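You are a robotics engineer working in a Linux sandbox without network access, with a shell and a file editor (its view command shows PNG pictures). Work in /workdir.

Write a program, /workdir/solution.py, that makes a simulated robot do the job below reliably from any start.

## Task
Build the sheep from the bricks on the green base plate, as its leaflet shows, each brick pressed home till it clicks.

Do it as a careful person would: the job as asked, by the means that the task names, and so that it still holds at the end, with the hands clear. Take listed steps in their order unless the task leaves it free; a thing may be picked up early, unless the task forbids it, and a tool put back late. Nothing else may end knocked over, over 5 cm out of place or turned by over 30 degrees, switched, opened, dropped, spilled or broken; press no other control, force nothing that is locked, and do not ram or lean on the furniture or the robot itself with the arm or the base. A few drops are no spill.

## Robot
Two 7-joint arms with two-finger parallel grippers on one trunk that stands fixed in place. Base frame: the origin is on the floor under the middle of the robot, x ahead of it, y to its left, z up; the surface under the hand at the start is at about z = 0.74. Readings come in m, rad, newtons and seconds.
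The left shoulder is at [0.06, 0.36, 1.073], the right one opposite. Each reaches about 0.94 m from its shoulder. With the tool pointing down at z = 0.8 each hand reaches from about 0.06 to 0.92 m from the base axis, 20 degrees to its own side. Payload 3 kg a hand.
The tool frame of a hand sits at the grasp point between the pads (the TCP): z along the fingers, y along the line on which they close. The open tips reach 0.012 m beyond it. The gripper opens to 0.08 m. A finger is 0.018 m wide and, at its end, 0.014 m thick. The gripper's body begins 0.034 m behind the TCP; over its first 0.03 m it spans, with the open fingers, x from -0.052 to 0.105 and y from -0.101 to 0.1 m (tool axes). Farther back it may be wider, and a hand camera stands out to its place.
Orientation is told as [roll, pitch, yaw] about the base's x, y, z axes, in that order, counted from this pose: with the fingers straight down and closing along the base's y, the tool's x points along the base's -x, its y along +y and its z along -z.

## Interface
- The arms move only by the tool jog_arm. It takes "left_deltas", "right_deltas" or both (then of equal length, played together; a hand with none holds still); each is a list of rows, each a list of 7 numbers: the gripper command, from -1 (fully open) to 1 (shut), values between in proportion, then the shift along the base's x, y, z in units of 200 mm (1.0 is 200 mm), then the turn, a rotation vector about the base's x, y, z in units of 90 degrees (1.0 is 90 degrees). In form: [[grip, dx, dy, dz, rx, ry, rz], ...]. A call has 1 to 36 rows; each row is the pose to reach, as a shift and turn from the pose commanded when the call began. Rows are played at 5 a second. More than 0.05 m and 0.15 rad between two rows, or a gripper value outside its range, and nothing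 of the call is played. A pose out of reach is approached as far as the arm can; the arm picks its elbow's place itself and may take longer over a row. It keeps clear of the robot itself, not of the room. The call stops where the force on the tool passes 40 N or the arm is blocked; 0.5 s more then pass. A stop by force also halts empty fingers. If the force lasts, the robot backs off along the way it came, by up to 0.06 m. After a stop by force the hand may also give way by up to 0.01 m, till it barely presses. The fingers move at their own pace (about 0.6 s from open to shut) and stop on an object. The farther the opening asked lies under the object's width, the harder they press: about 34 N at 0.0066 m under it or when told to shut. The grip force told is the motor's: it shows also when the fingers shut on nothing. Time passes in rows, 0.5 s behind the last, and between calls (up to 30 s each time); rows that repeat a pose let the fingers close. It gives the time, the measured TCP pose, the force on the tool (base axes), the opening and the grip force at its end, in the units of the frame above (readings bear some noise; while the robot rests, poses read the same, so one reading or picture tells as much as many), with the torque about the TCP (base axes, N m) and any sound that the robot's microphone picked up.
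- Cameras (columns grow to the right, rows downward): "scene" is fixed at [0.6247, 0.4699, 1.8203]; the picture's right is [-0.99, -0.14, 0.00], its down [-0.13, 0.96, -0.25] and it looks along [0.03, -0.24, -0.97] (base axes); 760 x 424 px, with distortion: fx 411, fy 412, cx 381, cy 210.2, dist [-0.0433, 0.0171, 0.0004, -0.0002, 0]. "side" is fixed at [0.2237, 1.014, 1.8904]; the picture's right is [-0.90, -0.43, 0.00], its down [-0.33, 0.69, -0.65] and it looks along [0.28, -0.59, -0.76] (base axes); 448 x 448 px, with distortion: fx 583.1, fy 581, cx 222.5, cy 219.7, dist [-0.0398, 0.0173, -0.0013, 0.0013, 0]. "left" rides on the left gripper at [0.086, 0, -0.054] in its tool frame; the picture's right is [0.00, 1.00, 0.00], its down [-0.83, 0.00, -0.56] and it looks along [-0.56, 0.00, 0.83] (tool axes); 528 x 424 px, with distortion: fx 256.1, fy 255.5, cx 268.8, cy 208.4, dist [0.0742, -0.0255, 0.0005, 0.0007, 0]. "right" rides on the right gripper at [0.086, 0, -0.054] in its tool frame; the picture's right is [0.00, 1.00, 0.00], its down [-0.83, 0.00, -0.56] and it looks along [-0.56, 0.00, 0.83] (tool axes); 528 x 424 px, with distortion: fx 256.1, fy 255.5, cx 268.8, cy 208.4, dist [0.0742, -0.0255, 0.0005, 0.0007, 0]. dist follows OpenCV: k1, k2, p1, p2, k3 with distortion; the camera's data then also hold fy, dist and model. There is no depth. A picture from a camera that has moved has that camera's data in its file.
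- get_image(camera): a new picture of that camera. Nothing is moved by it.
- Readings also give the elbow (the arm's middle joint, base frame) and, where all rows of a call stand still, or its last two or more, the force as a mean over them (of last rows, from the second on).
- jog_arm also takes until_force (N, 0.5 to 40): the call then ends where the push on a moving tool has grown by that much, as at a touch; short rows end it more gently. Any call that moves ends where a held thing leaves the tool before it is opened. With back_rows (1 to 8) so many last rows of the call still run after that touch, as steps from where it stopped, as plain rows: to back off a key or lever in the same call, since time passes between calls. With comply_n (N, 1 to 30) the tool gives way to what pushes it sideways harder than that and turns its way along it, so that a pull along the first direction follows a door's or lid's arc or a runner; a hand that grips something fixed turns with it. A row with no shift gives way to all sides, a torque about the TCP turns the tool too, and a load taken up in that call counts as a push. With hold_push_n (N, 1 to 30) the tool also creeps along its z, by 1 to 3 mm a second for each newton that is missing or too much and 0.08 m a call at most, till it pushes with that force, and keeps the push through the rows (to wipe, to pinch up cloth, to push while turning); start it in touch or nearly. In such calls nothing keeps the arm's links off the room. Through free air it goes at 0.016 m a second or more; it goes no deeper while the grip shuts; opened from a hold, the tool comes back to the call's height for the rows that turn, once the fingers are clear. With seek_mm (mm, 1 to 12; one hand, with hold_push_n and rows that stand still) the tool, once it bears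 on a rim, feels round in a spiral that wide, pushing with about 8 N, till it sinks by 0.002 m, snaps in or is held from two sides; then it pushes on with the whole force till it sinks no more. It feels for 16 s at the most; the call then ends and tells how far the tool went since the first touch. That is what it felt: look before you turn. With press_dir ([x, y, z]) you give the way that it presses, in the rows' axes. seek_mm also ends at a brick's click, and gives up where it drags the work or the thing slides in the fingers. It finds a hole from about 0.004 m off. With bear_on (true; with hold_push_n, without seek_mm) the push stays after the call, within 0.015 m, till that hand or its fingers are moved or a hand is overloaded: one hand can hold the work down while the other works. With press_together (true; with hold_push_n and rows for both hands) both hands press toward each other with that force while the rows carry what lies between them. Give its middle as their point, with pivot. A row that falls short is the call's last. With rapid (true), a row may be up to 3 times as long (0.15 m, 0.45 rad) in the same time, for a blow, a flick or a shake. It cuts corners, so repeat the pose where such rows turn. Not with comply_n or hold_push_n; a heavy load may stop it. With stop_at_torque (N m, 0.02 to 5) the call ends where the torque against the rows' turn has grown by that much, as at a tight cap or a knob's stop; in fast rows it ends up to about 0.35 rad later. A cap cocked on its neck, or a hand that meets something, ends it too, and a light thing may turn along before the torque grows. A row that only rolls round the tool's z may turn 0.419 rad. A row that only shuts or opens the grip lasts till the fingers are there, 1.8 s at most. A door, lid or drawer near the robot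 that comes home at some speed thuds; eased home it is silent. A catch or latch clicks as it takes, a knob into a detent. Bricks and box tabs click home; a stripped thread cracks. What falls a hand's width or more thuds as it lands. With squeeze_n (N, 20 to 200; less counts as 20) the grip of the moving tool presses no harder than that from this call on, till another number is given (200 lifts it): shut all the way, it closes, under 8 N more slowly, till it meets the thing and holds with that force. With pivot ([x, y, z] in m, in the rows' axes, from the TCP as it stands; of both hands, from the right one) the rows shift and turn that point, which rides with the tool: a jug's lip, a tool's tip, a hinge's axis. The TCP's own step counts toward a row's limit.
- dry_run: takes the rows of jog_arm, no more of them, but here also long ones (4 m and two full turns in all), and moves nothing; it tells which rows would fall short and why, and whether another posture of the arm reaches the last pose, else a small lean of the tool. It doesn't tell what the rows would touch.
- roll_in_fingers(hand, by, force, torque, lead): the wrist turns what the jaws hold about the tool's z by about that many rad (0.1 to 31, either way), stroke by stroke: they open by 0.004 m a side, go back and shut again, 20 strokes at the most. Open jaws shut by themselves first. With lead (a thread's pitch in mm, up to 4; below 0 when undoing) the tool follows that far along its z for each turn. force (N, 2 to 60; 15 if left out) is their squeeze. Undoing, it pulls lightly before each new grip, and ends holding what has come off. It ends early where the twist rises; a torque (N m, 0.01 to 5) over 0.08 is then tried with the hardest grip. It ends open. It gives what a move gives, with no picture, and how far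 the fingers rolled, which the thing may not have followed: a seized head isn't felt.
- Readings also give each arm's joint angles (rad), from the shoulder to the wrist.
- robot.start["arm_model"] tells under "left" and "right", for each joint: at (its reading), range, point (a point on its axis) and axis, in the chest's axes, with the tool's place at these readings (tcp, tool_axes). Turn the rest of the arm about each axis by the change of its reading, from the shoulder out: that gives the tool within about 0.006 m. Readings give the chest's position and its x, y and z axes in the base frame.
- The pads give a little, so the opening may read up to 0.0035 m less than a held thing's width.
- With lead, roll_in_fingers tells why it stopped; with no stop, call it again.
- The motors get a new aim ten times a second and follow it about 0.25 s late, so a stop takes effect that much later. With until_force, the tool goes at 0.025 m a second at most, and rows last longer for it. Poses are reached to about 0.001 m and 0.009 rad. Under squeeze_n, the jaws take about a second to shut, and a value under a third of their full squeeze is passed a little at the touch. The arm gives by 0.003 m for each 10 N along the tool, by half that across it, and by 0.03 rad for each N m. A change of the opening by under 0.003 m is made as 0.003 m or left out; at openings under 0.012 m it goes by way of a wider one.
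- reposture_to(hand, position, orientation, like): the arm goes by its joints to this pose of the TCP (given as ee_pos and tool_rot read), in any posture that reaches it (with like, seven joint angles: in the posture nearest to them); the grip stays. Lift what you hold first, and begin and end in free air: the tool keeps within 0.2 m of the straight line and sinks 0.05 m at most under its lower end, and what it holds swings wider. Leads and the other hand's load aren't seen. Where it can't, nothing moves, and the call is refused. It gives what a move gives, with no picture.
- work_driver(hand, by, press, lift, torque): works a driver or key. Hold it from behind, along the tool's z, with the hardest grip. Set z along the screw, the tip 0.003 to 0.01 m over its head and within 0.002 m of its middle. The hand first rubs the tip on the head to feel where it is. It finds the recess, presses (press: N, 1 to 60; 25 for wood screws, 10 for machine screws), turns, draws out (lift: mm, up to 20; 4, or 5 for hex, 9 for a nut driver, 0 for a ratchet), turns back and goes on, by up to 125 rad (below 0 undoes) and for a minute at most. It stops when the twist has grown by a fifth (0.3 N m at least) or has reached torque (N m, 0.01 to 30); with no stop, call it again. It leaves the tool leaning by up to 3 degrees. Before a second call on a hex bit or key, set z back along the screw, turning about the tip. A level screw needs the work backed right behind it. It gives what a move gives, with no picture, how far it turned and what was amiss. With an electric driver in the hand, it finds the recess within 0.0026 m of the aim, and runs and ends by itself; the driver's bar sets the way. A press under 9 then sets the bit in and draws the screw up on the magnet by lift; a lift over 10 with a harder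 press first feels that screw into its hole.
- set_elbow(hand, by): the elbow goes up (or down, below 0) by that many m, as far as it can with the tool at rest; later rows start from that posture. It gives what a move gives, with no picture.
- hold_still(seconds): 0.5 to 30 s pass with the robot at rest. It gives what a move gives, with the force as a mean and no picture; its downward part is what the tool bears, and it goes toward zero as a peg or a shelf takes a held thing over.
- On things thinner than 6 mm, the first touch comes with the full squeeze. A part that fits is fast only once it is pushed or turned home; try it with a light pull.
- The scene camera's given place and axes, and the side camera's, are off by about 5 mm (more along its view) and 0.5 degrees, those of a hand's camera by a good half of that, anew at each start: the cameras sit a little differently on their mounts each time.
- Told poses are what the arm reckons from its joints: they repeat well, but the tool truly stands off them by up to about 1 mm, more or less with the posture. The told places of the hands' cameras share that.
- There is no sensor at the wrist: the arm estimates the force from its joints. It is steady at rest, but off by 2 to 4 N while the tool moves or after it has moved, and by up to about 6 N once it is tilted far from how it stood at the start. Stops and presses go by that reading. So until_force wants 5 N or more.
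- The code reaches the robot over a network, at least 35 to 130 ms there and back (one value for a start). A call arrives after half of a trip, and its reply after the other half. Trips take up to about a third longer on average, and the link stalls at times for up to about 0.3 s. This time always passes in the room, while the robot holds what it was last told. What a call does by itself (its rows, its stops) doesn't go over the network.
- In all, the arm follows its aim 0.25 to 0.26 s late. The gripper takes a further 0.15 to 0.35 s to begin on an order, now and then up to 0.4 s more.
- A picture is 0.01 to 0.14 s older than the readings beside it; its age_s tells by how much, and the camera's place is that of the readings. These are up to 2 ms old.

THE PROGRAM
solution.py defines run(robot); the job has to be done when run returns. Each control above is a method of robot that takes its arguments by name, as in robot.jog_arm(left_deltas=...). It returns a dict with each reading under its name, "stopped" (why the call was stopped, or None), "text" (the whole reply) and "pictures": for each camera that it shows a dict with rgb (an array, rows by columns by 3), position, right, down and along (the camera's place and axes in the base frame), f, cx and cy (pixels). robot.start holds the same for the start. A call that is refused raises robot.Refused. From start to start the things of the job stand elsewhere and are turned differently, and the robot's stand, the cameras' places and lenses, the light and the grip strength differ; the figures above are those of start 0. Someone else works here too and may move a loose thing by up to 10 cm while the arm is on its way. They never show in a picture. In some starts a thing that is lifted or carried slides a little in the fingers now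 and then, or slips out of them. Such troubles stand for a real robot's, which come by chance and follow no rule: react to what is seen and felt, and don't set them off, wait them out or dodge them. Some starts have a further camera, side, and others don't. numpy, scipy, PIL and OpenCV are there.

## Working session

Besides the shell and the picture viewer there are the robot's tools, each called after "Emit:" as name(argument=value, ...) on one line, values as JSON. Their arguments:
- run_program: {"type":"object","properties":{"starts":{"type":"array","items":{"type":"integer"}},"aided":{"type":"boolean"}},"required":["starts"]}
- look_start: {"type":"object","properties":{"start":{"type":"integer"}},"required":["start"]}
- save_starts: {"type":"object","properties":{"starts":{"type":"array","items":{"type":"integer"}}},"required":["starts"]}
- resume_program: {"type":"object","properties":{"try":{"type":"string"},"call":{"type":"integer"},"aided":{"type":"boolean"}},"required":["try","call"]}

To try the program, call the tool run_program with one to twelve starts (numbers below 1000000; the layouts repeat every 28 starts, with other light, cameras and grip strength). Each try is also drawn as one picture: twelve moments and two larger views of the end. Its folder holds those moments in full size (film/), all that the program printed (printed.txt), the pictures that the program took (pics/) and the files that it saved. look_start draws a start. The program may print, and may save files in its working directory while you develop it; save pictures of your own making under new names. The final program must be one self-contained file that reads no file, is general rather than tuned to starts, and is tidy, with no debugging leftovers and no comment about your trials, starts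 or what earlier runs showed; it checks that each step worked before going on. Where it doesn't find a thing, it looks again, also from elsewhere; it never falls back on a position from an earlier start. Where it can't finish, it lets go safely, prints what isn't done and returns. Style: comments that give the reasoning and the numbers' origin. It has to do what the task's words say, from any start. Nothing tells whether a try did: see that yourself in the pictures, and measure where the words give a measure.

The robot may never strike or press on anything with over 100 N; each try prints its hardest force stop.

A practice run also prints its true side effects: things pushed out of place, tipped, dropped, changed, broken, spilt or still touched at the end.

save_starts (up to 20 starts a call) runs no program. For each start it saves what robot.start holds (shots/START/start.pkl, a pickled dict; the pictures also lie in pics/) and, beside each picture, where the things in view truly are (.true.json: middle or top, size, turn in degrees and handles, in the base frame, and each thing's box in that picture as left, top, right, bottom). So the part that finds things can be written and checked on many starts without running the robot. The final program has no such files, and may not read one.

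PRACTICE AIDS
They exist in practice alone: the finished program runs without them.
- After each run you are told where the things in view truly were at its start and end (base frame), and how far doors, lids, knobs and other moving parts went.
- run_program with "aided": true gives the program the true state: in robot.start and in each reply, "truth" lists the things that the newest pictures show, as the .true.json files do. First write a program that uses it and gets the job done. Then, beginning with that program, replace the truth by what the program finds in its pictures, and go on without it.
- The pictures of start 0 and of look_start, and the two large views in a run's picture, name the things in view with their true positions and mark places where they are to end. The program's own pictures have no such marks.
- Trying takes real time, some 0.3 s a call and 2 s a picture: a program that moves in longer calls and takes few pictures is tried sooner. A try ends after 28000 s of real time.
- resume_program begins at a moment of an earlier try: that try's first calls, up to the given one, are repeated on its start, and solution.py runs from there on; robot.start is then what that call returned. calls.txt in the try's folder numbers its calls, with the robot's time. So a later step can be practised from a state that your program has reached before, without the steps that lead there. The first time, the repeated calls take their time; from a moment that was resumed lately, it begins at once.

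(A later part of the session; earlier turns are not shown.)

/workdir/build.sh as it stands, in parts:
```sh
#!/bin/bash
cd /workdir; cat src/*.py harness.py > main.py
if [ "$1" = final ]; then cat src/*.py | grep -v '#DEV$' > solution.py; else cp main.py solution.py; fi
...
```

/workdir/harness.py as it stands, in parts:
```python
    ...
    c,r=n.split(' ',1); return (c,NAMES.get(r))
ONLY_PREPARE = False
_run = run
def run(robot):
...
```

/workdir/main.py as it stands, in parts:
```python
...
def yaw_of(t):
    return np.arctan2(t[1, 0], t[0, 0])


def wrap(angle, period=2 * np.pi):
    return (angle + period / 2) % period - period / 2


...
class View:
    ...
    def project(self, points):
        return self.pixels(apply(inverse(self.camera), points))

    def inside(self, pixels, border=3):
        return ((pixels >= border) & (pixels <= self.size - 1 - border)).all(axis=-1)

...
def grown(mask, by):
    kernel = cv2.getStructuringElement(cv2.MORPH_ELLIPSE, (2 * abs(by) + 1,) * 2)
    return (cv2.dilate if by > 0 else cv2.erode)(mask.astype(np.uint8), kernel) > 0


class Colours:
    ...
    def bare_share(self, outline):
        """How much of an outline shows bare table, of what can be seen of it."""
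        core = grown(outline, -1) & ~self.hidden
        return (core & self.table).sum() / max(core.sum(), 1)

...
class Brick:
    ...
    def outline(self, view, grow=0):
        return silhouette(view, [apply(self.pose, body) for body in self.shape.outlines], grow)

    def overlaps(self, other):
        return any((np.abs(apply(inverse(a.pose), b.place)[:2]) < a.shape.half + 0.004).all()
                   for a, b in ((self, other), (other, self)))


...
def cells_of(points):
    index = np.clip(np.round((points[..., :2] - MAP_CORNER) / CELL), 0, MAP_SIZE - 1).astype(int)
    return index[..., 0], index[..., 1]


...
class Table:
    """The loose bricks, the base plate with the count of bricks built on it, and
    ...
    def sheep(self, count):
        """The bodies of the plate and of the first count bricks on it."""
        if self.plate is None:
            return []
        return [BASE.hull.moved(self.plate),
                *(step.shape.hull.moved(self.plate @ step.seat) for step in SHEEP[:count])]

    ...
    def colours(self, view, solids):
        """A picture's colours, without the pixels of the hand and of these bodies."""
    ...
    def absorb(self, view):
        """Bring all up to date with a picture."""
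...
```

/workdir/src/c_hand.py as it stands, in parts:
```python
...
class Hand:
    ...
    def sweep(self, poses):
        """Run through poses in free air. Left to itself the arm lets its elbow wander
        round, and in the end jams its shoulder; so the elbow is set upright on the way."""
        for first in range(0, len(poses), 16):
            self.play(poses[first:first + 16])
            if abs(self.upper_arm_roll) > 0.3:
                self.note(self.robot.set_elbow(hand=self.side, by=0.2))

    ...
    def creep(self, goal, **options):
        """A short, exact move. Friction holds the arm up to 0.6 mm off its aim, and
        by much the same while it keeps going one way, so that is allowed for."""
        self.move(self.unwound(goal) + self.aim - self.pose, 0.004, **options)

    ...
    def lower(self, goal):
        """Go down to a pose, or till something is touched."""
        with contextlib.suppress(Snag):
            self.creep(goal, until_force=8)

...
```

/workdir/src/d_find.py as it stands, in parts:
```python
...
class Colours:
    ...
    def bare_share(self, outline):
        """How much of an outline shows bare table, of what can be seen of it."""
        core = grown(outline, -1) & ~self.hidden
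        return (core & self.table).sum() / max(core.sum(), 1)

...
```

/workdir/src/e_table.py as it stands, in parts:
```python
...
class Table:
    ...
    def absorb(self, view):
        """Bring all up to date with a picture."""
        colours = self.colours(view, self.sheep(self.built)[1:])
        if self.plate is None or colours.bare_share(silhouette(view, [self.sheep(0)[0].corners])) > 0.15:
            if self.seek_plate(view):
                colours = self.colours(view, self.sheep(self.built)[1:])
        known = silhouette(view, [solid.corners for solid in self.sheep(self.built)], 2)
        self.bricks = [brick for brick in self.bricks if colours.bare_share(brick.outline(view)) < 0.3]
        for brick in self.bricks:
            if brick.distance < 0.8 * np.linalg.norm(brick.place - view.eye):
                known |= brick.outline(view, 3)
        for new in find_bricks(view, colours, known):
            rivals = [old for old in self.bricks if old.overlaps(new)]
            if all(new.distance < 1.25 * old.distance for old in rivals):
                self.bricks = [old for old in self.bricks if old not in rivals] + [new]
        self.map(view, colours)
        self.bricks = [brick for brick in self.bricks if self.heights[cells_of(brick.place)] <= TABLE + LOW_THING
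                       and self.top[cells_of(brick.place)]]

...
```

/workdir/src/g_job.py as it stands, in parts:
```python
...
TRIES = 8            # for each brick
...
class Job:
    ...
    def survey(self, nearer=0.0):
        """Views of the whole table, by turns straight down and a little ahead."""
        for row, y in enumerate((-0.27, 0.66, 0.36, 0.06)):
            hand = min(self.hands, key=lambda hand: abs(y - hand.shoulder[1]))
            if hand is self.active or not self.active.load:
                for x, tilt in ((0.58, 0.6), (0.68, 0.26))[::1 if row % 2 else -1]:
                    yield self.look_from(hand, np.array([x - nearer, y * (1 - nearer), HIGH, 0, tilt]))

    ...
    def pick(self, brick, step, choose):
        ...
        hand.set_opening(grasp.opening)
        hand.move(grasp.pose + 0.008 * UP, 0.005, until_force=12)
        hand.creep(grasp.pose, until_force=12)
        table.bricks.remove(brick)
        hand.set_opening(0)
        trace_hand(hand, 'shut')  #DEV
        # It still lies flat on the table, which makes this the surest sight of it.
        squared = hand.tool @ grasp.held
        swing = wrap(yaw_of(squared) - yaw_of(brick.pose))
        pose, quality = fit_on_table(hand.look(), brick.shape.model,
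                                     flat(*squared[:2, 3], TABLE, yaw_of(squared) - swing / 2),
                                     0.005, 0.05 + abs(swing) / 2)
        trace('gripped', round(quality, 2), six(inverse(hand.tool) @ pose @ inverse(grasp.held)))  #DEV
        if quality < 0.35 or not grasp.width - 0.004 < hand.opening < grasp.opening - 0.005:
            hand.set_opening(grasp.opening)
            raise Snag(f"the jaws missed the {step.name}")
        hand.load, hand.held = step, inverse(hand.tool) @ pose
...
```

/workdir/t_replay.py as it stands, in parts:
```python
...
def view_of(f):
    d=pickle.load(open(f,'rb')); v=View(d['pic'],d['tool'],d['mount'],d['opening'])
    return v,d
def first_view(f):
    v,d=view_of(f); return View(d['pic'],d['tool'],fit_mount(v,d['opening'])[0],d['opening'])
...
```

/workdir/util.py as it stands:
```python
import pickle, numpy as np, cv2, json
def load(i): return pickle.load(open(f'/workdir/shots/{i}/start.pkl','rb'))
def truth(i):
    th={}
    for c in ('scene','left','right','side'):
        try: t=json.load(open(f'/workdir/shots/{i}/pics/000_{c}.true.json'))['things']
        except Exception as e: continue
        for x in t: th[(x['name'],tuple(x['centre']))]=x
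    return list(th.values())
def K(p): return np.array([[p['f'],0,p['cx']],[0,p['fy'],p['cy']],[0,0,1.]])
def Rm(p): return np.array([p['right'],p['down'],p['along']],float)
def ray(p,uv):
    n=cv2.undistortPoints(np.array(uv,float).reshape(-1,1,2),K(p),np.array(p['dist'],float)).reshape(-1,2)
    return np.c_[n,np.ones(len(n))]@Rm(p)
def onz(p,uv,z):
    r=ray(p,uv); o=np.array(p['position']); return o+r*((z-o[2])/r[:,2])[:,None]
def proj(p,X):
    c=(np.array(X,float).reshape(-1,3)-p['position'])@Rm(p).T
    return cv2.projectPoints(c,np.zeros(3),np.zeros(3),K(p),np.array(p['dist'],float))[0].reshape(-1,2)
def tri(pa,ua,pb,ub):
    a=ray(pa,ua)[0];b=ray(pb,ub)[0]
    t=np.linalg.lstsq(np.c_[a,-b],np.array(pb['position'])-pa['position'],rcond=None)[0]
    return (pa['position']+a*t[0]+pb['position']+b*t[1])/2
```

```bash
cd /workdir && cat runs/014_start2/log.txt | cut -c1-200 | sed -n 9,90p
```

```text
[23 v9] table 15 far 15 doubt 0 plate [0.524 0.299] 
[25 v10] table 15 far 12 doubt 0 plate [0.523 0.299] 
[27 v11] table 15 far 12 doubt 0 plate [0.523 0.299] 
[29 v12] table 15 far 7 doubt 0 plate [0.523 0.299] 
[31 v13] table 15 far 6 doubt 0 plate [0.523 0.299] 
[34 v14] table 15 far 4 doubt 0 plate [0.523 0.299] 
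[37 v15] table 14 far 2 doubt 0 plate [0.523 0.299] 
[39 v16] table 14 far 1 doubt 0 plate [0.523 0.299] 
[42 v17] table 13 far 0 doubt 0 plate [0.523 0.299] 
[44 v18] levelled 0.6 -0.09 -0.10 0.50 | 4 1 -3
[44 v18] ===== 0 black 2x2 brick
[44 v18] pick black 2x3 brick left [ 0.749  0.266  0.758 -0.469  0.   ] opening 0.059
[46 v19] table 13 far 0 doubt 0 plate [0.523 0.299] 
[46 v19] hover 0.6 True
[51 v19] shut off [-0.4 -0.1 -0.4  1.2 -0. ] to home None F [1.  2.7 0.4] o 0.0471 []
[52 v20] gripped 0.61 -0.81 -0.20 -0.40 | 0 0 -5
[52 v20] lay down [0.72 0.18]
[55 v21] held 0.66 0.15 0.01 -0.08 | 0 8 1 wide 0.66 0.14 0.01 -0.07 | 1 9 2
[57 v21] reply stopped in row 3 (left hand): the force on the tool changed by as much as was asked; the commanded pose now lies on the row's line, as far along as the tool got None
[57 v21] laid off [0. 0. 0. 0. 0.] to home None F [-0.7  3.4 -0.2] o 0.0473 []
[58 v21] pick black 2x2 brick left [ 0.519  0.071  0.758 -2.011  0.   ] opening 0.039
[62 v22] table 13 far 0 doubt 0 plate [0.523 0.299] [(('black', '2x3 brick'), ('black', '2x3 brick'), 0.004, 0.25)]
[62 v22] hover 0.68 True
[67 v22] shut off [-0.5 -0.1  0.6  3.6 12. ] to home None F [0.3 1.7 0.9] o 0.0311 []
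[68 v23] gripped 0.58 -0.62 -0.29 0.10 | 0 -3 -1576
[74 v24] held 0.46 -0.03 -0.00 0.10 | 1 8 -0 wide 0.46 0.00 0.01 0.08 | 2 10 -0
[74 v24] sight 0.65 0.66 z -0.06 rel 0.26 -0.14 18.08 | 21 -2 -4 TRUE [ 1.  1. 19.] tilt 1
[78 v25] held 0.39 -0.30 -0.03 0.25 | 1 9 -0 wide 0.4 -0.36 -0.02 0.29 | 2 9 -1
[78 v25] sight 0.68 0.68 z 0.01 rel 0.15 -0.64 8.21 | 6 -0 -1 TRUE [-0.  1.  9.] tilt 0
[80 v25] over 0,0 off [-0.4 -0.1  0.5  0.9 13. ] to home [-0.05 -0.04  5.1  -2.11  5.  ] F [1.  1.4 0.2] o 0.0311 []
[81 v25] touch off [-0.6  0.   1.3 -1.2 18. ] to home [-0.25  0.16  2.8  -2.11  5.  ] F [1.1 2.5 3.2] o 0.0311 []
[82 v25] press off [ 0.2 -0.3  4.2 -2.2 22. ] to home [-0.35  0.16  2.7  -3.11  9.  ] F [1.9 2.1 8.2] o 0.0311 []
[83 v25] press off [ 0.9 -0.6  4.3 -2.2 22. ] to home [-0.35  0.06 -0.2  -3.11  9.  ] F [ 1.3  4.7 11. ] o 0.0311 []
[84 v25] reply None click
[84 v25] press off [ 1.7 -1.3  7.1 -2.2 22. ] to home [-0.35  0.06 -0.4  -3.11  9.  ] F [ 0.7  3.1 17.3] o 0.0311 ['click']
[85 v25] eased off [-0.9 -0.4  0.2  1.   8. ] to home [-1.25 -0.34  0.1  -2.11 17.  ] F [-0.3  3.4  0.2] o 0.0311 ['click']
[86 v26] held 0.3 -0.22 -0.00 0.24 | 0 7 -0 wide 0.28 0.46 -0.18 -0.41 | 2 -26 1
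[89 v27] confirm 0.62 0.53 -0.14 0.17 0.69 | -2 -1 -1 TRUE [-0. -0.  0.] tilt 1
[89 v27] ===== 1 black 2x2 brick
[94 v28] table 12 far 0 doubt 0 plate [0.523 0.3  ] [(('black', '2x3 brick'), ('black', '2x3 brick'), 0.004, 0.25)]
[96 v29] table 12 far 0 doubt 0 plate [0.523 0.3  ] [(('black', '2x3 brick'), ('black', '2x3 brick'), 0.004, 0.25)]
[102 v30] table 13 far 1 doubt 0 plate [0.523 0.3  ] [(('black', '2x3 brick'), ('black', '2x3 brick'), 0.004, 0.25)]
[102 v30] pick black 2x2 brick left [ 0.631  0.327  0.758 -1.321 -0.   ] opening 0.039
[107 v31] table 14 far 1 doubt 0 plate [0.523 0.3  ] [(('white', 'slope'), ('white', '2x2 brick'), 0.015, 0.34)]
[107 v31] hover 0.74 True
[112 v31] shut off [-0.9 -0.3  0.6  5.  16. ] to home None F [0.5 1.2 1.1] o 0.031 ['click']
[113 v32] gripped 0.7 -0.47 -0.08 0.40 | 6 0 -1592
[115 v32] reply stopped in row 17 (left hand): the held thing left the tool; the commanded pose is now the measured one None
[115 v32] SNAG the left arm stopped: stopped in row 17 (left hand): the held thing left the tool; the commanded pose is now the measured one
[121 v33] table 13 far 2 doubt 0 plate [0.523 0.3  ] [(('white', 'slope'), ('white', '2x2 brick'), 0.015, 0.34)]
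[123 v34] table 13 far 2 doubt 0 plate [0.523 0.3  ] [(('white', 'slope'), ('white', '2x2 brick'), 0.015, 0.34)]
[123 v34] ===== 1 black 2x2 brick
[125 v35] table 12 far 1 doubt 0 plate [0.522 0.298] [(('white', 'slope'), ('white', '2x2 brick'), 0.015, 0.34)]
[127 v36] table 11 far 0 doubt 0 plate [0.522 0.298] 
[131 v37] table 12 far 1 doubt 0 plate [0.522 0.298] 
[133 v38] table 12 far 1 doubt 0 plate [0.522 0.298] 
[137 v39] table 12 far 1 doubt 0 plate [0.522 0.298] 
[139 v40] table 12 far 1 doubt 0 plate [0.522 0.298] 
[141 v41] table 12 far 1 doubt 0 plate [0.522 0.298] 
[143 v42] table 12 far 1 doubt 0 plate [0.522 0.298] 
[146 v43] table 12 far 1 doubt 0 plate [0.522 0.298] 
[149 v44] table 12 far 1 doubt 0 plate [0.522 0.298] 
[154 v45] table 12 far 1 doubt 0 plate [0.522 0.298] 
[156 v46] table 12 far 1 doubt 0 plate [0.522 0.298] 
[160 v47] table 12 far 1 doubt 0 plate [0.522 0.298] 
[162 v48] table 12 far 1 doubt 0 plate [0.522 0.298] 
[164 v49] table 12 far 1 doubt 0 plate [0.522 0.298] 
[166 v50] table 12 far 1 doubt 0 plate [0.522 0.298] 
[168 v51] table 12 far 1 doubt 0 plate [0.522 0.298] 
[170 v52] table 13 far 2 doubt 0 plate [0.522 0.298] 
[173 v53] table 13 far 2 doubt 0 plate [0.522 0.298] 
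[175 v54] table 13 far 2 doubt 0 plate [0.522 0.298] 
[178 v55] table 13 far 2 doubt 0 plate [0.522 0.298] 
[181 v56] table 13 far 2 doubt 0 plate [0.522 0.298] 
[183 v57] table 13 far 1 doubt 0 plate [0.522 0.298] 
[185 v58] table 13 far 1 doubt 0 plate [0.522 0.298] 
[187 v59] table 13 far 0 doubt 0 plate [0.522 0.298] 
[191 v60] table 13 far 0 doubt 0 plate [0.522 0.298] 
[191 v60] SNAG no black 2x2 brick can be found
[194 v61] table 13 far 0 doubt 0 plate [0.522 0.298] 
[197 v62] table 13 far 0 doubt 0 plate [0.522 0.298] 
[197 v62] ===== 1 black 2x2 brick
```

View /workdir/runs/014_start2/film.png

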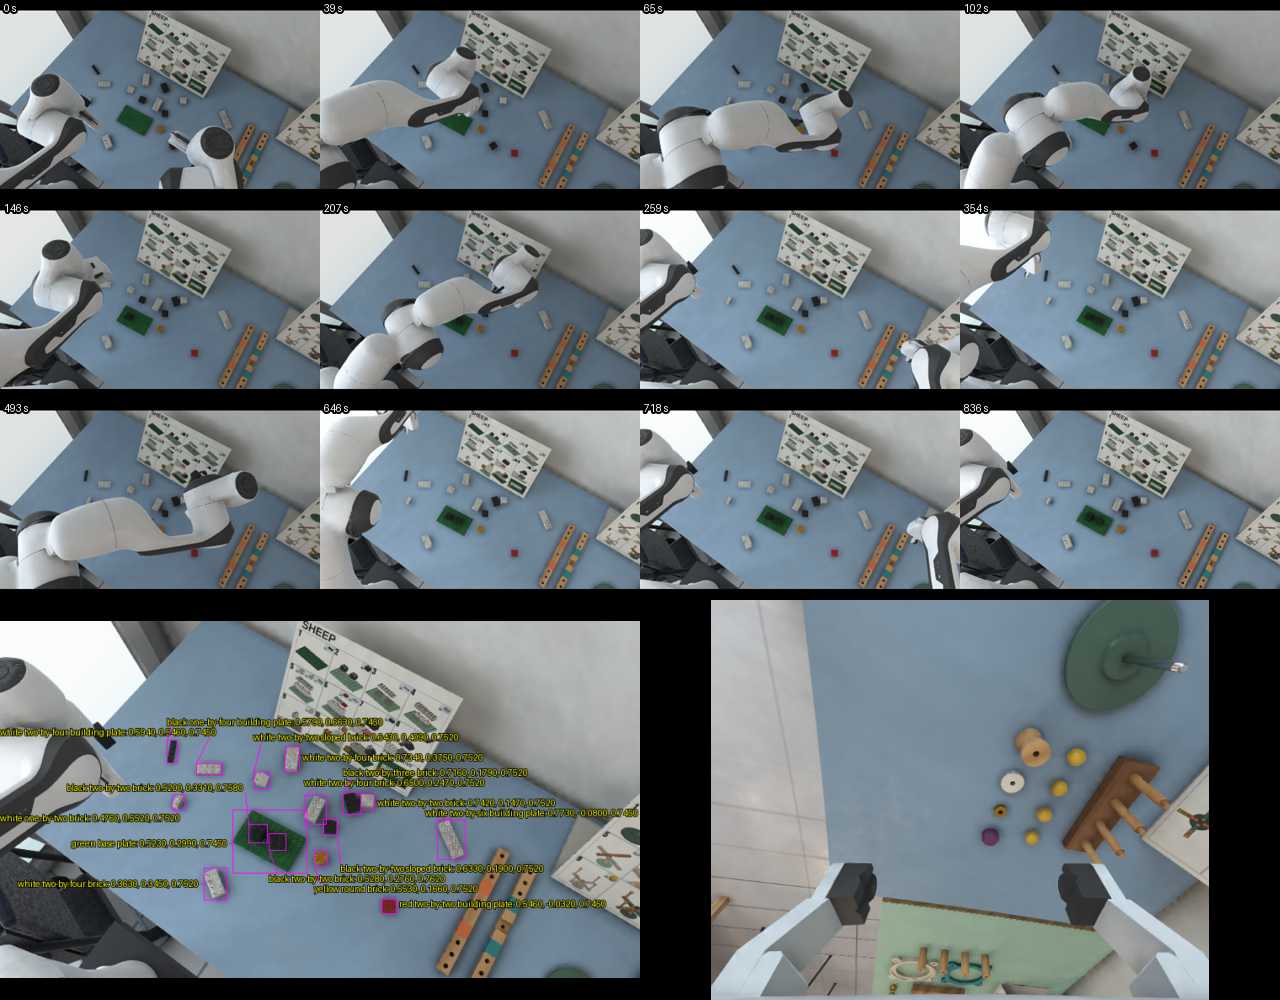

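```bash
cd /workdir && tail -1 runs/014_start0/log.txt runs/014_start2/log.txt 2>/dev/null; tail -qn1 runs/014_start*/log.txt; cat > t_lost.py <<'E'
import sys; A=sys.argv[1:]; sys.argv=['x']
from t_replay import *
run,n=A[0],int(A[1]); t=Table()
for k,f in enumerate(sorted(glob.glob(f'runs/{run}/v*.pkl'))[:n]):
    v=first_view(f) if k in(0,2) else view_of(f)[0]; old=list(t.bricks); c=t.colours(v,t.sheep(t.built)[1:]); t.absorb(v)
    for b in old:
        if not any(o.overlaps(b) for o in t.bricks):
            o=b.outline(v); print(f,b.kind,b.place[:2].round(3),'bare %.2f'%c.bare_share(o),'px',o.sum(),(grown(o,-1)&~c.hidden).sum(),v.project(b.place).round(),'h',t.heights[cells_of(b.place)],t.top[cells_of(b.place)],'dist %.2f'%np.linalg.norm(v.eye-b.place))
E
python t_lost.py 014_start2 17; python t_lost.py 014_start0 16
```

```text
[255 v71] END 0 real 551 cpu 36
[507 v170] END 1 real 924 cpu 53
runs/014_start2/v015.pkl ('black', '2x2 brick') [0.63  0.326] bare 0.32 px 67 50 [548. 196.] h 0.74 True dist 0.32
runs/014_start2/v017.pkl ('white', '2x2 brick') [0.74  0.148] bare 1.00 px 8 3 [203. -33.] h 0.74 True dist 0.26
runs/014_start0/v007.pkl ('white', 'slope') [0.503 0.464] bare 1.00 px 13 5 [539. 187.] h 0.74 True dist 0.57
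runs/014_start0/v012.pkl ('black', '2x2 brick') [0.624 0.576] bare 1.00 px 71 13 [431. 437.] h 0.74 True dist 0.37
runs/014_start0/v016.pkl ('white', '2x6 plate') [ 0.743 -0.069] bare 0.50 px 23 12 [401. -47.] h 0.74 True dist 0.28
```

```bash
cd /workdir && python - <<'E'
p='src/e_table.py'; s=open(p).read()
s=s.replace("""        self.bricks = [brick for brick in self.bricks if colours.bare_share(brick.outline(view)) < 0.3]
""","""        self.bricks = [brick for brick in self.bricks if not view.inside(view.project(brick.place), 8)
                       or colours.bare_share(brick.outline(view)) < 0.3]
""")
open(p,'w').write(s)
p='src/d_find.py'; s=open(p).read()
s=s.replace('''        """How much of an outline shows bare table, of what can be seen of it."""
        core = grown(outline, -1) & ~self.hidden
''','''        """How much of an outline shows bare table."""
        core = grown(outline, -1)
''')
open(p,'w').write(s)
p='src/g_job.py'; s=open(p).read()
s=s.replace("swing = wrap(yaw_of(squared) - yaw_of(brick.pose))","swing = wrap(yaw_of(squared) - yaw_of(brick.pose), brick.shape.period)")
s=s.replace("""                    yield self.look_from""","""                    yield self.look_from""")
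open(p,'w').write(s)
p='src/c_hand.py'; s=open(p).read()
s=s.replace("self.upper_arm_roll) > 0.3","self.upper_arm_roll) > 0.4").replace("self.creep(goal, until_force=8)","self.creep(goal, until_force=12)")
open(p,'w').write(s)
p='harness.py'; s=open(p).read()
s=s.replace("ONLY_PREPARE = False","ONLY_PREPARE = False\nTRIES = 3")
open(p,'w').write(s)
E
./build.sh
```

```text
(no output)
```

Emit:
run_program(starts=[0,4,5,6], aided=true)

```text
start 0: the program ran to its end; ended at 451 s after 267 calls; force stops 1, the hardest at 40 N; side effects: none; picture: runs/015_start0/film.png
truly, at the start (base frame, m): green base plate middle [0.678, 0.313, 0.745], turned 41.0 degrees; black two-by-two brick middle [0.625, 0.576, 0.752], turned 101.0 degrees; black two-by-two brick middle [0.467, -0.011, 0.752], turned 179.0 degrees; white two-by-six building plate middle [0.744, -0.069, 0.745], turned -66.0 degrees; white two-by-four brick middle [0.832, 0.516, 0.752], turned 71.0 degrees; white two-by-four brick middle [0.605, 0.495, 0.752], turned 12.0 degrees; white two-by-four brick middle [0.513, 0.304, 0.752], turned 99.0 degrees; white two-by-two sloped brick middle [0.503, 0.465, 0.752], turned 66.0 degrees; white two-by-two brick middle [0.443, 0.182, 0.752], turned 150.0 degrees; white two-by-four building plate middle [0.447, 0.384, 0.745], turned 86.0 degrees; red two-by-two building plate middle [0.562, 0.003, 0.745], turned -78.0 degrees; black two-by-three brick middle [0.525, 0.201, 0.752], turned -9.0 degrees; black one-by-four building plate middle [0.716, 0.491, 0.745], turned 132.0 degrees; black two-by-two sloped brick middle [0.511, 0.119, 0.752], turned 79.0 degrees; white one-by-two brick middle [0.402, 0.419, 0.752], turned -93.0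 degrees; yellow round brick middle [0.547, -0.132, 0.752], turned -100.0 degrees
truly, at the end (base frame, m): green base plate middle [0.676, 0.313, 0.745], turned 41.0 degrees; black two-by-two brick middle [0.7, 0.334, 0.758], turned 41.0 degrees; black two-by-two brick middle [0.652, 0.292, 0.758], turned 41.0 degrees; white two-by-six building plate middle [0.744, -0.069, 0.745], turned -66.0 degrees; white two-by-four brick middle [0.832, 0.516, 0.752], turned 71.0 degrees; white two-by-four brick middle [0.605, 0.495, 0.752], turned 12.0 degrees; white two-by-four brick middle [0.513, 0.304, 0.752], turned 99.0 degrees; white two-by-two sloped brick middle [0.503, 0.465, 0.752], turned 66.0 degrees; white two-by-two brick middle [0.443, 0.182, 0.752], turned 150.0 degrees; white two-by-four building plate middle [0.447, 0.384, 0.745], turned 86.0 degrees; red two-by-two building plate middle [0.562, 0.003, 0.745], turned -78.0 degrees; black two-by-three brick middle [0.525, 0.201, 0.752], turned -9.0 degrees; black one-by-four building plate middle [0.716, 0.491, 0.745], turned 132.0 degrees; black two-by-two sloped brick middle [0.511, 0.119, 0.752], turned 79.0 degrees; white one-by-two brick middle [0.402, 0.419, 0.752], turned -93.0 degrees; yellow round brick middle [0.547, -0.132, 0.752], turned -100.0 degrees
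Snag: the base plate isn't where it was
Snag: the white 2x6 plate isn't where it was
Snag: the right arm stopped: stopped in row 4 (right hand): the force on the tool passed its limit at 40 N (the readings are from after the stop); the commanded pose is now the measured one
Snag: no white 2x6 plate can be found
Giving up (too many snags in a row). Not built in: white 2x6 plate, white 2x4 brick, white 2x4 brick, white slope, white 2x4 brick, white 2x2 brick, white 2x4 plate, red 2x2 plate, black 2x3 brick, black 1x4 plate, black slope, white 1x2 brick, yellow round brick

start 4: the program ran to its end; ended at 285 s after 191 calls; force stops 1, the hardest at 45 N; side effects: none; picture: runs/015_start4/film.png
truly, at the start (base frame, m): green base plate middle [0.484, 0.036, 0.745], turned 61.0 degrees; black two-by-two brick middle [0.575, 0.373, 0.752], turned -140.0 degrees; black two-by-two brick middle [0.576, -0.187, 0.752], turned 106.0 degrees; white two-by-six building plate middle [0.663, -0.009, 0.745], turned 25.0 degrees; white two-by-four brick middle [0.514, 0.277, 0.752], turned 164.0 degrees; white two-by-four brick middle [0.662, 0.585, 0.752], turned 132.0 degrees; white two-by-four brick middle [0.779, 0.247, 0.752], turned 8.0 degrees; white two-by-two sloped brick middle [0.81, 0.391, 0.752], turned 10.0 degrees; white two-by-two brick middle [0.704, 0.214, 0.752], turned 107.0 degrees; white two-by-four building plate middle [0.647, 0.481, 0.745], turned 132.0 degrees; red two-by-two building plate middle [0.617, -0.102, 0.745], turned 38.0 degrees; black two-by-three brick middle [0.596, 0.262, 0.752], turned 153.0 degrees; black one-by-four building plate middle [0.716, 0.328, 0.745], turned -142.0 degrees; black two-by-two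 sloped brick middle [0.788, -0.026, 0.752], turned -167.0 degrees; white one-by-two brick middle [0.806, 0.111, 0.752], turned -178.0 degrees; yellow round brick middle [0.726, -0.187, 0.752], turned 110.0 degrees
truly, at the end (base frame, m): green base plate middle [0.645, 0.018, 0.745], turned 180.0 degrees; black two-by-two brick middle [0.677, 0.018, 0.758], turned -90.0 degrees; black two-by-two brick middle [0.613, 0.018, 0.758], turned -90.0 degrees; white two-by-six building plate middle [0.645, 0.018, 0.771], turned 180.0 degrees; white two-by-four brick middle [0.514, 0.277, 0.752], turned 164.0 degrees; white two-by-four brick middle [0.662, 0.585, 0.752], turned 132.0 degrees; white two-by-four brick middle [0.779, 0.247, 0.752], turned 8.0 degrees; white two-by-two sloped brick middle [0.81, 0.391, 0.752], turned 10.0 degrees; white two-by-two brick middle [0.704, 0.214, 0.752], turned 107.0 degrees; white two-by-four building plate middle [0.647, 0.481, 0.745], turned 132.0 degrees; red two-by-two building plate middle [0.617, -0.102, 0.745], turned 38.0 degrees; black two-by-three brick middle [0.596, 0.262, 0.752], turned 153.0 degrees; black one-by-four building plate middle [0.716, 0.328, 0.745], turned -142.0 degrees; black two-by-two sloped brick middle [0.788, -0.026, 0.752], turned -167.0 degrees; white one-by-two brick middle [0.806, 0.111, 0.752], turned -178.0 degrees; yellow round brick middle [0.726, -0.187, 0.752], turned 110.0 degrees
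Snag: the base plate isn't where it was
Snag: the base plate can't be found
Snag: the base plate can't be found
Giving up (too many snags in a row). Not built in: white 2x6 plate, white 2x4 brick, white 2x4 brick, white slope, white 2x4 brick, white 2x2 brick, white 2x4 plate, red 2x2 plate, black 2x3 brick, black 1x4 plate, black slope, white 1x2 brick, yellow round brick

start 5: the program ran to its end; ended at 496 s after 334 calls; force stops 1, the hardest at 46 N; side effects: sheep is still touched; picture: runs/015_start5/film.png
truly, at the start (base frame, m): green base plate middle [0.519, 0.372, 0.745], turned -103.0 degrees; black two-by-two brick middle [0.617, 0.604, 0.752], turned -53.0 degrees; black two-by-two brick middle [0.741, 0.274, 0.752], turned 101.0 degrees; white two-by-six building plate middle [0.663, 0.253, 0.745], turned -91.0 degrees; white two-by-four brick middle [0.692, 0.354, 0.752], turned -36.0 degrees; white two-by-four brick middle [0.381, 0.723, 0.752], turned -55.0 degrees; white two-by-four brick middle [0.494, 0.035, 0.752], turned 136.0 degrees; white two-by-two sloped brick middle [0.774, 0.54, 0.752], turned -63.0 degrees; white two-by-two brick middle [0.655, -0.052, 0.752], turned -49.0 degrees; white two-by-four building plate middle [0.705, 0.604, 0.745], turned -71.0 degrees; red two-by-two building plate middle [0.737, 0.421, 0.745], turned 170.0 degrees; black two-by-three brick middle [0.588, -0.012, 0.752], turned -66.0 degrees; black one-by-four building plate middle [0.504, 0.613, 0.745], turned -44.0 degrees; black two-by-two sloped brick middle [0.45, 0.111, 0.752], turned 154.0 degrees; white one-by-two brick middle [0.831, 0.692, 0.752], turned -43.0 degrees; yellow round brick middle [0.388, 0.296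, 0.752], turned 109.0 degrees
truly, at the end (base frame, m): green base plate middle [0.584, 0.099, 0.747], turned 0.0 degrees; black two-by-two brick middle [0.616, 0.099, 0.76], turned 0.0 degrees; black two-by-two brick middle [0.552, 0.099, 0.76], turned -90.0 degrees; white two-by-six building plate middle [0.584, 0.099, 0.773], turned 0.0 degrees; white two-by-four brick middle [0.552, 0.099, 0.785], turned 0.0 degrees; white two-by-four brick middle [0.584, 0.099, 0.805], turned 0.0 degrees; white two-by-four brick middle [0.616, 0.099, 0.785], turned 0.0 degrees; white two-by-two sloped brick middle [0.536, 0.099, 0.805], turned -180.0 degrees; white two-by-two brick middle [0.655, -0.052, 0.752], turned -49.0 degrees; white two-by-four building plate middle [0.705, 0.604, 0.745], turned -71.0 degrees; red two-by-two building plate middle [0.737, 0.421, 0.745], turned 170.0 degrees; black two-by-three brick middle [0.588, -0.012, 0.752], turned -66.0 degrees; black one-by-four building plate middle [0.504, 0.613, 0.745], turned -44.0 degrees; black two-by-two sloped brick middle [0.45, 0.111, 0.752], turned 154.0 degrees; white one-by-two brick middle [0.831, 0.692, 0.752], turned -43.0 degrees; yellow round brick middle [0.388, 0.296, 0.752], turned 109.0 degrees
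Snag: the base plate isn't where it was
Snag: the base plate can't be found
Snag: the base plate can't be found
Giving up (too many snags in a row). Not built in: white 2x4 brick, white 2x2 brick, white 2x4 plate, red 2x2 plate, black 2x3 brick, black 1x4 plate, black slope, white 1x2 brick, yellow round brick
^^
  File "solution.py", line 625, in play
    raise Snag(f"the {self.side} arm stopped: {trouble}")
<run_path>.Snag: the left arm stopped: stopped in row 4 (left hand): the force on the tool passed its limit at 46 N (the readings are from after the stop); the commanded pose is now the measured one

start 6: the program ran to its end; ended at 436 s after 273 calls; force stops 0; side effects: none; picture: runs/015_start6/film.png
truly, at the start (base frame, m): green base plate middle [0.597, 0.359, 0.745], turned 27.0 degrees; black two-by-two brick middle [0.685, 0.223, 0.752], turned -11.0 degrees; black two-by-two brick middle [0.758, 0.324, 0.752], turned 19.0 degrees; white two-by-six building plate middle [0.679, 0.151, 0.745], turned -165.0 degrees; white two-by-four brick middle [0.497, 0.474, 0.752], turned -10.0 degrees; white two-by-four brick middle [0.567, 0.637, 0.752], turned -57.0 degrees; white two-by-four brick middle [0.377, 0.262, 0.752], turned -103.0 degrees; white two-by-two sloped brick middle [0.79, 0.596, 0.752], turned 44.0 degrees; white two-by-two brick middle [0.575, 0.063, 0.752], turned 95.0 degrees; white two-by-four building plate middle [0.676, 0.547, 0.745], turned 104.0 degrees; red two-by-two building plate middle [0.394, 0.174, 0.745], turned -108.0 degrees; black two-by-three brick middle [0.435, 0.349, 0.752], turned -83.0 degrees; black one-by-four building plate middle [0.696, 0.709, 0.745], turned -80.0 degrees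; black two-by-two sloped brick middle [0.533, 0.173, 0.752], turned 100.0 degrees; white one-by-two brick middle [0.791, 0.698, 0.752], turned -87.0 degrees; yellow round brick middle [0.704, 0.071, 0.752], turned -71.0 degrees
truly, at the end (base frame, m): green base plate middle [0.596, 0.358, 0.745], turned 27.0 degrees; black two-by-two brick middle [0.568, 0.344, 0.758], turned 27.0 degrees; black two-by-two brick middle [0.625, 0.373, 0.758], turned 27.0 degrees; white two-by-six building plate middle [0.679, 0.151, 0.745], turned -165.0 degrees; white two-by-four brick middle [0.497, 0.474, 0.752], turned -10.0 degrees; white two-by-four brick middle [0.567, 0.637, 0.752], turned -57.0 degrees; white two-by-four brick middle [0.377, 0.262, 0.752], turned -103.0 degrees; white two-by-two sloped brick middle [0.79, 0.596, 0.752], turned 44.0 degrees; white two-by-two brick middle [0.575, 0.063, 0.752], turned 95.0 degrees; white two-by-four building plate middle [0.676, 0.547, 0.745], turned 104.0 degrees; red two-by-two building plate middle [0.394, 0.174, 0.745], turned -108.0 degrees; black two-by-three brick middle [0.42, 0.359, 0.752], turned -83.0 degrees; black one-by-four building plate middle [0.696, 0.709, 0.745], turned -80.0 degrees; black two-by-two sloped brick middle [0.533, 0.173, 0.752], turned 100.0 degrees; white one-by-two brick middle [0.791, 0.698, 0.752], turned -87.0 degrees; yellow round brick middle [0.704, 0.071, 0.752], turned -71.0 degrees
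Snag: the white 2x6 plate isn't where it was
Snag: no white 2x6 plate can be found
Snag: no white 2x6 plate can be found
Giving up (too many snags in a row). Not built in: white 2x6 plate, white 2x4 brick, white 2x4 brick, white slope, white 2x4 brick, white 2x2 brick, white 2x4 plate, red 2x2 plate, black 2x3 brick, black 1x4 plate, black slope, white 1x2 brick, yellow round brick
```

```bash
cd /workdir; grep -v ' table ' runs/015_start5/log.txt | cut -c1-170 | head -130; tail -qn1 runs/015_start*/log.txt
```

```text
[40 v16] levelled 0.67 0.09 0.15 0.27 | 2 5 0
[40 v16] ===== 0 black 2x2 brick
[40 v16] pick black 2x2 brick left [ 0.741  0.274  0.758  0.201 -0.   ] opening 0.039
[43 v17] hover 0.81 True
[48 v17] shut off [ 0.5 -0.3 -0.2 -2.1 -4. ] to home None F [-2.5 -2.9  0.5] o 0.031 []
[49 v18] gripped 0.61 -0.60 0.03 -0.20 | -3 2 2
[53 v19] held 0.62 0.78 0.15 -0.72 | 1 -1 -2 wide 0.63 0.91 0.15 -0.83 | 2 -3 -2
[53 v19] sight 0.61 0.83 z 0.45 rel 1.51 0.19 18.22 | -5 -2 8 TRUE [ 1.  0. 18.] tilt 0
[57 v20] held 0.56 0.73 0.14 -0.70 | 2 -3 -2 wide 0.57 0.85 0.15 -0.80 | 3 -4 -3
[57 v20] sight 0.7 0.81 z 0.19 rel -0.55 0.22 9.06 | -6 9 -1 TRUE [-1.  1.  9.] tilt 0
[59 v20] over 0,0 off [-0.2  0.3  0.1  1.3  1. ] to home [-0.66  0.51  5.26  3.63  2.  ] F [-1.4 -1.6 -1.7] o 0.031 []
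[60 v20] touch off [0.4 0.1 1.4 5.  3. ] to home [ 0.64 -0.19  3.36  3.63  2.  ] F [-2.  -1.4  4. ] o 0.031 []
[61 v20] press off [1.2 0.6 3.9 6.  3. ] to home [0.44 0.21 2.86 4.63 2.  ] F [-1.  -2.1  9.4] o 0.031 []
[62 v20] reply None click
[62 v20] press off [2.  0.4 4.4 6.  1. ] to home [ 0.34 -0.09  0.36  4.62 -0.  ] F [ 0.1 -1.4 11.3] o 0.031 ['click']
[63 v20] eased off [ 0.   0.1 -0.2  1.   2. ] to home [0.34 0.01 0.46 5.63 2.  ] F [-0.7 -1.7  2.5] o 0.031 ['click']
[64 v21] held 0.52 0.88 0.18 -0.79 | -0 -2 -1 wide 0.53 1.04 0.19 -0.91 | -0 -2 -1
[64 v21] sight 0.43 0.76 z 0.54 rel -0.06 -0.11 0.19 | -2 1 2 TRUE [-0.  1.  0.] tilt 0
[67 v22] confirm 0.67 0.65 0.35 -0.18 0.92 | 2 4 5 TRUE [ 0. -0.  0.] tilt 0
[67 v22] ===== 1 black 2x2 brick
[67 v22] pick black 2x2 brick left [ 0.617  0.604  0.758  2.203 -0.   ] opening 0.039
[70 v23] hover 0.84 True
[75 v23] shut off [ 0.5 -0.1 -0.8 -3.2  0. ] to home None F [-1.2 -0.3  0.4] o 0.031 ['click']
[76 v24] gripped 0.59 -0.85 0.12 -0.70 | 2 0 -6
[79 v25] held 0.61 0.89 0.12 -0.74 | 1 2 -1 wide 0.62 1.02 0.13 -0.85 | 1 0 -2
[79 v25] sight 0.72 0.81 z 0.42 rel 0.77 0.12 37.79 | -2 -2 6 TRUE [ 1.  0. 38.] tilt 0
[83 v26] held 0.59 0.59 0.10 -0.58 | 1 -0 -1 wide 0.59 0.70 0.12 -0.65 | 2 0 -2
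[83 v26] sight 0.67 0.75 z 0.25 rel -0.06 -0.07 8.81 | 0 -1 -1 TRUE [1. 0. 9.] tilt 0
[85 v26] over 0,0 off [ 0.4 -0.1 -0.5  0.8 -1. ] to home [-0.02  0.11  5.01 -2.68  2.  ] F [-2.3 -1.9 -1.4] o 0.031 ['click']
[86 v26] touch off [ 0.3  0.1  0.7 -1.9  1. ] to home [-0.12  0.21  3.21 -2.68  2.  ] F [-3.3 -1.   3.5] o 0.031 []
[87 v26] press off [ 1.4 -0.1  3.7 -1.9  1. ] to home [-0.12  0.21  3.21 -2.67  2.  ] F [-3.7 -0.6 10.6] o 0.031 []
[88 v26] press off [ 2.4 -0.7  4.1 -2.8  1. ] to home [-0.22 -0.09  0.61 -3.66  2.  ] F [-1.5 -4.3  8.2] o 0.031 []
[89 v26] reply None click
[89 v26] press off [ 3.2 -0.2  6.8 -1.9 -1. ] to home [-0.22 -0.09  0.31 -2.67 -0.  ] F [-0.3 -1.8 13.1] o 0.031 ['click']
[90 v26] eased off [ 0.1  0.  -0.3 -0.   2. ] to home [-0.12 -0.09  0.31 -2.67  2.  ] F [-2.2 -2.  -1.2] o 0.031 ['click']
[91 v27] held 0.57 0.80 0.14 -0.72 | -0 1 -0 wide 0.57 0.96 0.15 -0.82 | -1 2 -1
[91 v27] sight 0.56 0.73 z 0.41 rel 0.03 -0.15 0.28 | 2 -2 1 TRUE [-0.  0.  0.] tilt 0
[94 v28] confirm 0.66 0.68 0.24 -0.21 0.58 | 1 -1 2 TRUE [-0.  0.  0.] tilt 0
[94 v28] ===== 2 white 2x6 plate
[94 v28] pick white 2x6 plate left [ 0.663  0.253  0.753  1.556 -0.   ] opening 0.039
[96 v29] hover 0.77 True
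[101 v29] shut off [ 0.7 -0.3  0.  -0.9 -0. ] to home None F [-1.8  1.1 -0.1] o 0.0308 ['click']
[102 v30] gripped 0.6 -0.83 0.16 0.30 | 0 0 -2
[105 v31] held 0.82 0.61 0.04 -0.69 | 0 3 1 wide 0.82 0.62 0.04 -0.71 | 1 3 1
[105 v31] sight 0.61 0.71 z 0.42 rel 0.37 0.41 18.27 | -4 -3 4 TRUE [-0.  1. 18.] tilt 0
[109 v32] held 0.84 0.62 0.03 -0.70 | 0 3 1 wide 0.84 0.64 0.03 -0.72 | 0 3 1
[109 v32] sight 0.6 0.69 z 0.36 rel -0.23 0.56 8.74 | -4 -4 -4 TRUE [-1.  1.  8.] tilt 0
[111 v32] over 0,0 off [ 0.2  0.5 -0.4  3.4 -0. ] to home [ 0.1   0.18  4.64  5.78 -0.  ] F [-0.9  0.2  0.6] o 0.0308 ['click']
[112 v32] touch off [ 0.4  0.5  1.2  0.2 -0. ] to home [ 0.2  -0.02  3.54 -3.22 -0.  ] F [-0.2  0.3  2.7] o 0.0308 []
[113 v32] press off [ 1.1  0.5  4.1  0.2 -0. ] to home [ 0.2  -0.02  3.44 -3.22 -0.  ] F [-0.4  0.6  9.6] o 0.0308 []
[114 v32] press off [ 1.9  0.4  6.9  0.2 -0. ] to home [ 0.2  -0.02  3.24 -3.22 -0.  ] F [ 0.6  0.6 15.5] o 0.0308 []
[115 v32] press off [ 2.7  0.1  9.6  0.2 -0. ] to home [ 0.4  -0.22  2.94 -3.22 -0.  ] F [-2.6 -0.1 23. ] o 0.0308 []
[116 v32] reply None click
[116 v32] press off [ 4.   0.2  9.7  1.2 -2. ] to home [ 0.4  -0.22  0.04 -2.24 -2.  ] F [ 0.3 -0.7 21.2] o 0.0308 ['click']
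[117 v32] eased off [ 0.1  0.   0.  -1.   0. ] to home [ 0.5  -0.22  0.34 -3.22 -2.  ] F [-1.9 -0.4  1.1] o 0.0308 ['click']
[118 v33] held 0.83 0.64 0.00 -1.04 | -3 6 2 wide 0.84 0.67 -0.02 -1.06 | -5 6 2
[118 v33] sight 0.44 0.68 z 0.65 rel 0.24 -0.03 0.38 | -1 -4 2 TRUE [-0.  1.  0.] tilt 0
[121 v34] confirm 0.73 0.91 0.58 -0.13 0.96 | -1 -7 1 TRUE [0. 0. 0.] tilt 0
[121 v34] ===== 3 white 2x4 brick
[121 v34] pick white 2x4 brick left [ 0.699  0.35   0.758 -0.627 -0.   ] opening 0.039
[124 v35] hover 0.74 True
[129 v35] shut off [ 0.7  0.1 -0.1 -2.5 -0. ] to home None F [-2.7 -1.3 -1.8] o 0.031 ['click']
[130 v36] gripped 0.55 -0.66 0.07 0.20 | 0 0 0
[134 v37] held 0.8 0.83 0.01 -0.56 | 0 7 -1 wide 0.8 0.83 0.01 -0.56 | -0 7 -1
[134 v37] sight 0.79 0.82 z 0.24 rel -1.20 0.88 17.88 | -2 9 -3 TRUE [-1.  1. 17.] tilt 0
[138 v38] held 0.79 0.82 0.00 -0.55 | 0 7 -0 wide 0.8 0.83 0.01 -0.56 | 0 7 -0
[138 v38] sight 0.72 0.78 z 0.29 rel 0.48 0.12 8.92 | -2 9 6 TRUE [-0.  0.  8.] tilt 0
[140 v38] over 0,0 off [ 0.   0.7 -0.1 -2.5 -1. ] to home [ 0.03  0.26  5.4  -2.    2.  ] F [-0.4 -2.4  0.8] o 0.031 ['click']
[141 v38] touch off [ 0.1  0.2  1.3 -4.5  1. ] to home [ 0.13 -0.44  3.4  -2.    2.  ] F [-0.4 -1.3  4.2] o 0.031 []
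[142 v38] press off [ 0.9  0.1  4.3 -4.5  2. ] to home [ 0.03 -0.44  3.4  -2.    3.  ] F [-1.  -1.8 10.9] o 0.031 []
[143 v38] press off [ 2.   0.   6.9 -4.5  2. ] to home [ 0.03 -0.44  3.   -2.01  3.  ] F [-1.1 -1.3 17.1] o 0.031 []
[144 v38] reply None click
[144 v38] press off [ 3.1 -0.   7.3 -4.5  2. ] to home [ 0.13 -0.34  0.4  -2.01  3.  ] F [ 0.5 -3.4 19.7] o 0.031 ['click']
[145 v38] eased off [ 0.2  0.8 -0.3  0.   1. ] to home [ 0.33  0.46  0.4  -2.    4.  ] F [-0.3 -2.2  1.7] o 0.031 ['click']
[146 v39] held 0.79 0.82 -0.00 -0.64 | 1 2 0 wide 0.79 0.84 0.00 -0.66 | 2 2 0
[146 v39] sight 0.59 0.77 z 0.44 rel -0.11 0.16 0.29 | 1 4 -1 TRUE [-0.  0.  0.] tilt 0
[149 v40] confirm 0.76 0.86 -0.43 0.02 0.60 | 2 6 -1 TRUE [-0.  0.  0.] tilt 0
[149 v40] ===== 4 white 2x4 brick
[149 v40] pick white 2x4 brick left [ 0.501  0.029  0.758 -3.916 -0.   ] opening 0.039
[154 v41] hover 0.81 True
[159 v41] shut off [ 0.6  0.8  0.1 -2.9 -0. ] to home None F [-1.6 -3.2  1. ] o 0.031 ['click']
[160 v42] gripped 0.49 -1.07 0.20 0.40 | -4 0 2
[164 v43] held 0.8 1.53 -0.17 -0.83 | 2 5 -7 wide 0.82 1.56 -0.16 -0.86 | 3 6 -8
[164 v43] sight 0.69 0.82 z 0.58 rel -1.80 0.22 37.04 | -3 5 4 TRUE [-1.  1. 37.] tilt 0
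[168 v44] held 0.69 1.39 -0.17 -0.78 | 2 6 -6 wide 0.71 1.45 -0.17 -0.82 | 4 7 -7
[168 v44] sight 0.63 0.79 z 0.41 rel 1.59 -0.20 9.26 | -3 5 9 TRUE [2. 0. 9.] tilt 0
[170 v44] over 0,0 off [ 0.9  0.2  0.   2.6 -4. ] to home [ 0.6  -0.05  5.36  2.47 -7.  ] F [ 1.1 -1.9 -0.3] o 0.031 ['click']
[171 v44] touch off [ 1.1  0.5  1.5  3.1 -2. ] to home [0.2  0.35 3.46 0.49 2.  ] F [-1.6 -0.8  4.8] o 0.031 []
[172 v44] press off [2.4 0.3 4.3 3.  0. ] to home [0.1  0.35 3.26 0.47 4.  ] F [ 0.  0. 11.] o 0.031 []
[173 v44] press off [ 3.5 -0.   7.   3.  -1. ] to home [0.   0.45 2.96 0.46 3.  ] F [ 0.3 -2.6 15.5] o 0.031 []
[174 v44] reply None click
[174 v44] press off [ 4.4  0.1  7.3  3.  -1. ] to home [-0.1   0.45  0.26  0.47  3.  ] F [ 0.3 -2.7 15.6] o 0.031 ['click']
[175 v44] eased off [ 0.8  0.1 -0.3  0.  -1. ] to home [0.7  0.55 0.26 0.49 2.  ] F [-0.9 -2.9 -0.3] o 0.031 ['click']
[176 v45] held 0.58 1.10 -0.12 -0.63 | 2 -2 -6 wide 0.6 1.47 -0.15 -0.84 | 4 0 -7
[176 v45] sight 0.52 0.78 z 0.51 rel 0.29 0.07 0.14 | 6 -4 -2 TRUE [ 0. -1.  0.] tilt 0
[179 v46] confirm 0.66 0.89 -0.86 -0.04 1.20 | -0 6 -2 TRUE [ 0. -1.  0.] tilt 0
[179 v46] ===== 5 white slope
[179 v46] pick white slope left [0.774 0.54  0.76  2.046 0.262] opening 0.039
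[186 v47] hover 0.75 True
[191 v47] shut off [ 0.7  0.7 -0.4  3.  -3.6] to home None F [-1.4 -1.   1.6] o 0.031 ['click']
[192 v48] gripped 0.54 -0.26 0.12 -0.09 | -2 2 3
[192 v48] lay down [0.76 0.52]
[197 v49] held 0.77 0.46 -0.12 -0.55 | -0 4 0 wide 0.77 0.52 -0.13 -0.61 | -0 6 1
[199 v49] laid off [0.9 0.3 0.6 0.5 3.5] to home None F [-1.9 -0.4  3.3] o 0.031 ['click']
[200 v49] pick white slope left [ 0.76   0.52   0.758 -2.668  0.   ] opening 0.039
[203 v50] hover 0.69 True
[203 v50] pick white slope left [ 0.76   0.519  0.758  0.474 -0.   ] opening 0.039
[206 v51] hover 0.73 True
[211 v51] shut off [ 0.4  0.2 -0.1  4.7 -1. ] to home None F [-0.7  0.2  0.3] o 0.031 ['click']
[212 v52] gripped 0.52 -0.47 0.14 0.50 | 3 -4 14
[215 v53] held 0.65 0.87 -0.08 -0.57 | 2 6 -1 wide 0.67 1.12 -0.03 -0.79 | 3 3 -2
[215 v53] sight 0.66 0.79 z 0.59 rel -0.40 -0.50 17.56 | -1 -0 -2 TRUE [ 0. -0. 17.] tilt 0
[219 v54] held 0.66 0.92 -0.05 -0.59 | 1 8 -1 wide 0.66 1.05 -0.02 -0.72 | 2 7 -2
[219 v54] sight 0.64 0.76 z 0.6 rel -0.21 -0.38 9.14 | -1 1 7 TRUE [ 0. -0.  9.] tilt 0
[221 v54] over 0,0 off [ 0.9  0.8  0.   4.2 -0. ] to home [ 0.28  0.6   5.44  6.52 -2.  ] F [-3.4  0.4 -0.8] o 0.031 ['click']
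[222 v54] touch off [ 1.4  0.3  1.1 -0.2 -2. ] to home [ 0.48 -0.5   3.04 -4.48 -2.  ] F [-0.1 -1.9  2.4] o 0.031 []
[223 v54] press off [ 1.7  0.9  3.7 -0.2 -4. ] to home [ 0.48 -0.5   2.64 -4.48 -4.  ] F [-2.  -1.1  8.9] o 0.031 []
[224 v54] reply None click
[224 v54] press off [ 2.4  1.2  4.  -0.2 -4. ] to home [ 0.58 -0.6  -0.06 -4.48 -4.  ] F [-2.4 -0.1 10.4] o 0.031 ['click']
[225 v54] eased off [ 1.2  0.9  0.   0.  -0. ] to home [ 1.78  0.3   0.24 -4.48 -4.  ] F [-0.8 -2.4 -0.8] o 0.031 ['click']
[226 v55] held 0.62 0.86 -0.08 -0.65 | 1 8 -0 wide 0.62 1.05 -0.05 -0.83 | 1 6 -1
[226 v55] sight 0.58 0.75 z 0.76 rel -0.11 -0.15 0.13 | -1 1 -5 TRUE [ 0. -0.  0.] tilt 0
[229 v56] confirm 0.64 0.87 -0.58 0.15 1.04 | -2 2 -1 TRUE [ 0. -0.  0.] tilt 0
[229 v56] ===== 6 white 2x4 brick
[241 v59] pick white 2x4 brick left [ 0.38   0.722  0.758 -0.952 -0.   ] opening 0.039
[245 v60] hover 0.78 True
[250 v60] shut off [ 0.7  0.3 -0.6 -2.6  1. ] to home None F [-1.7 -0.2  1.4] o 0.031 ['click']
[251 v61] gripped 0.57 0.01 0.09 -0.00 | -2 -7 -3
[254 v62] held 0.8 0.75 0.01 -0.59 | 1 1 3 wide 0.8 0.77 -0.02 -0.61 | 2 1 4
[254 v62] sight 0.7 0.72 z 0.26 rel -1.09 0.62 37.34 | -2 2 -4 TRUE [ 32.   0. -19.] tilt 0
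[267 v84] END 2 real 487 cpu 42
[191 v65] END 2 real 426 cpu 39
[334 v96] END 6 real 712 cpu 54
[273 v95] END 2 real 482 cpu 43
```

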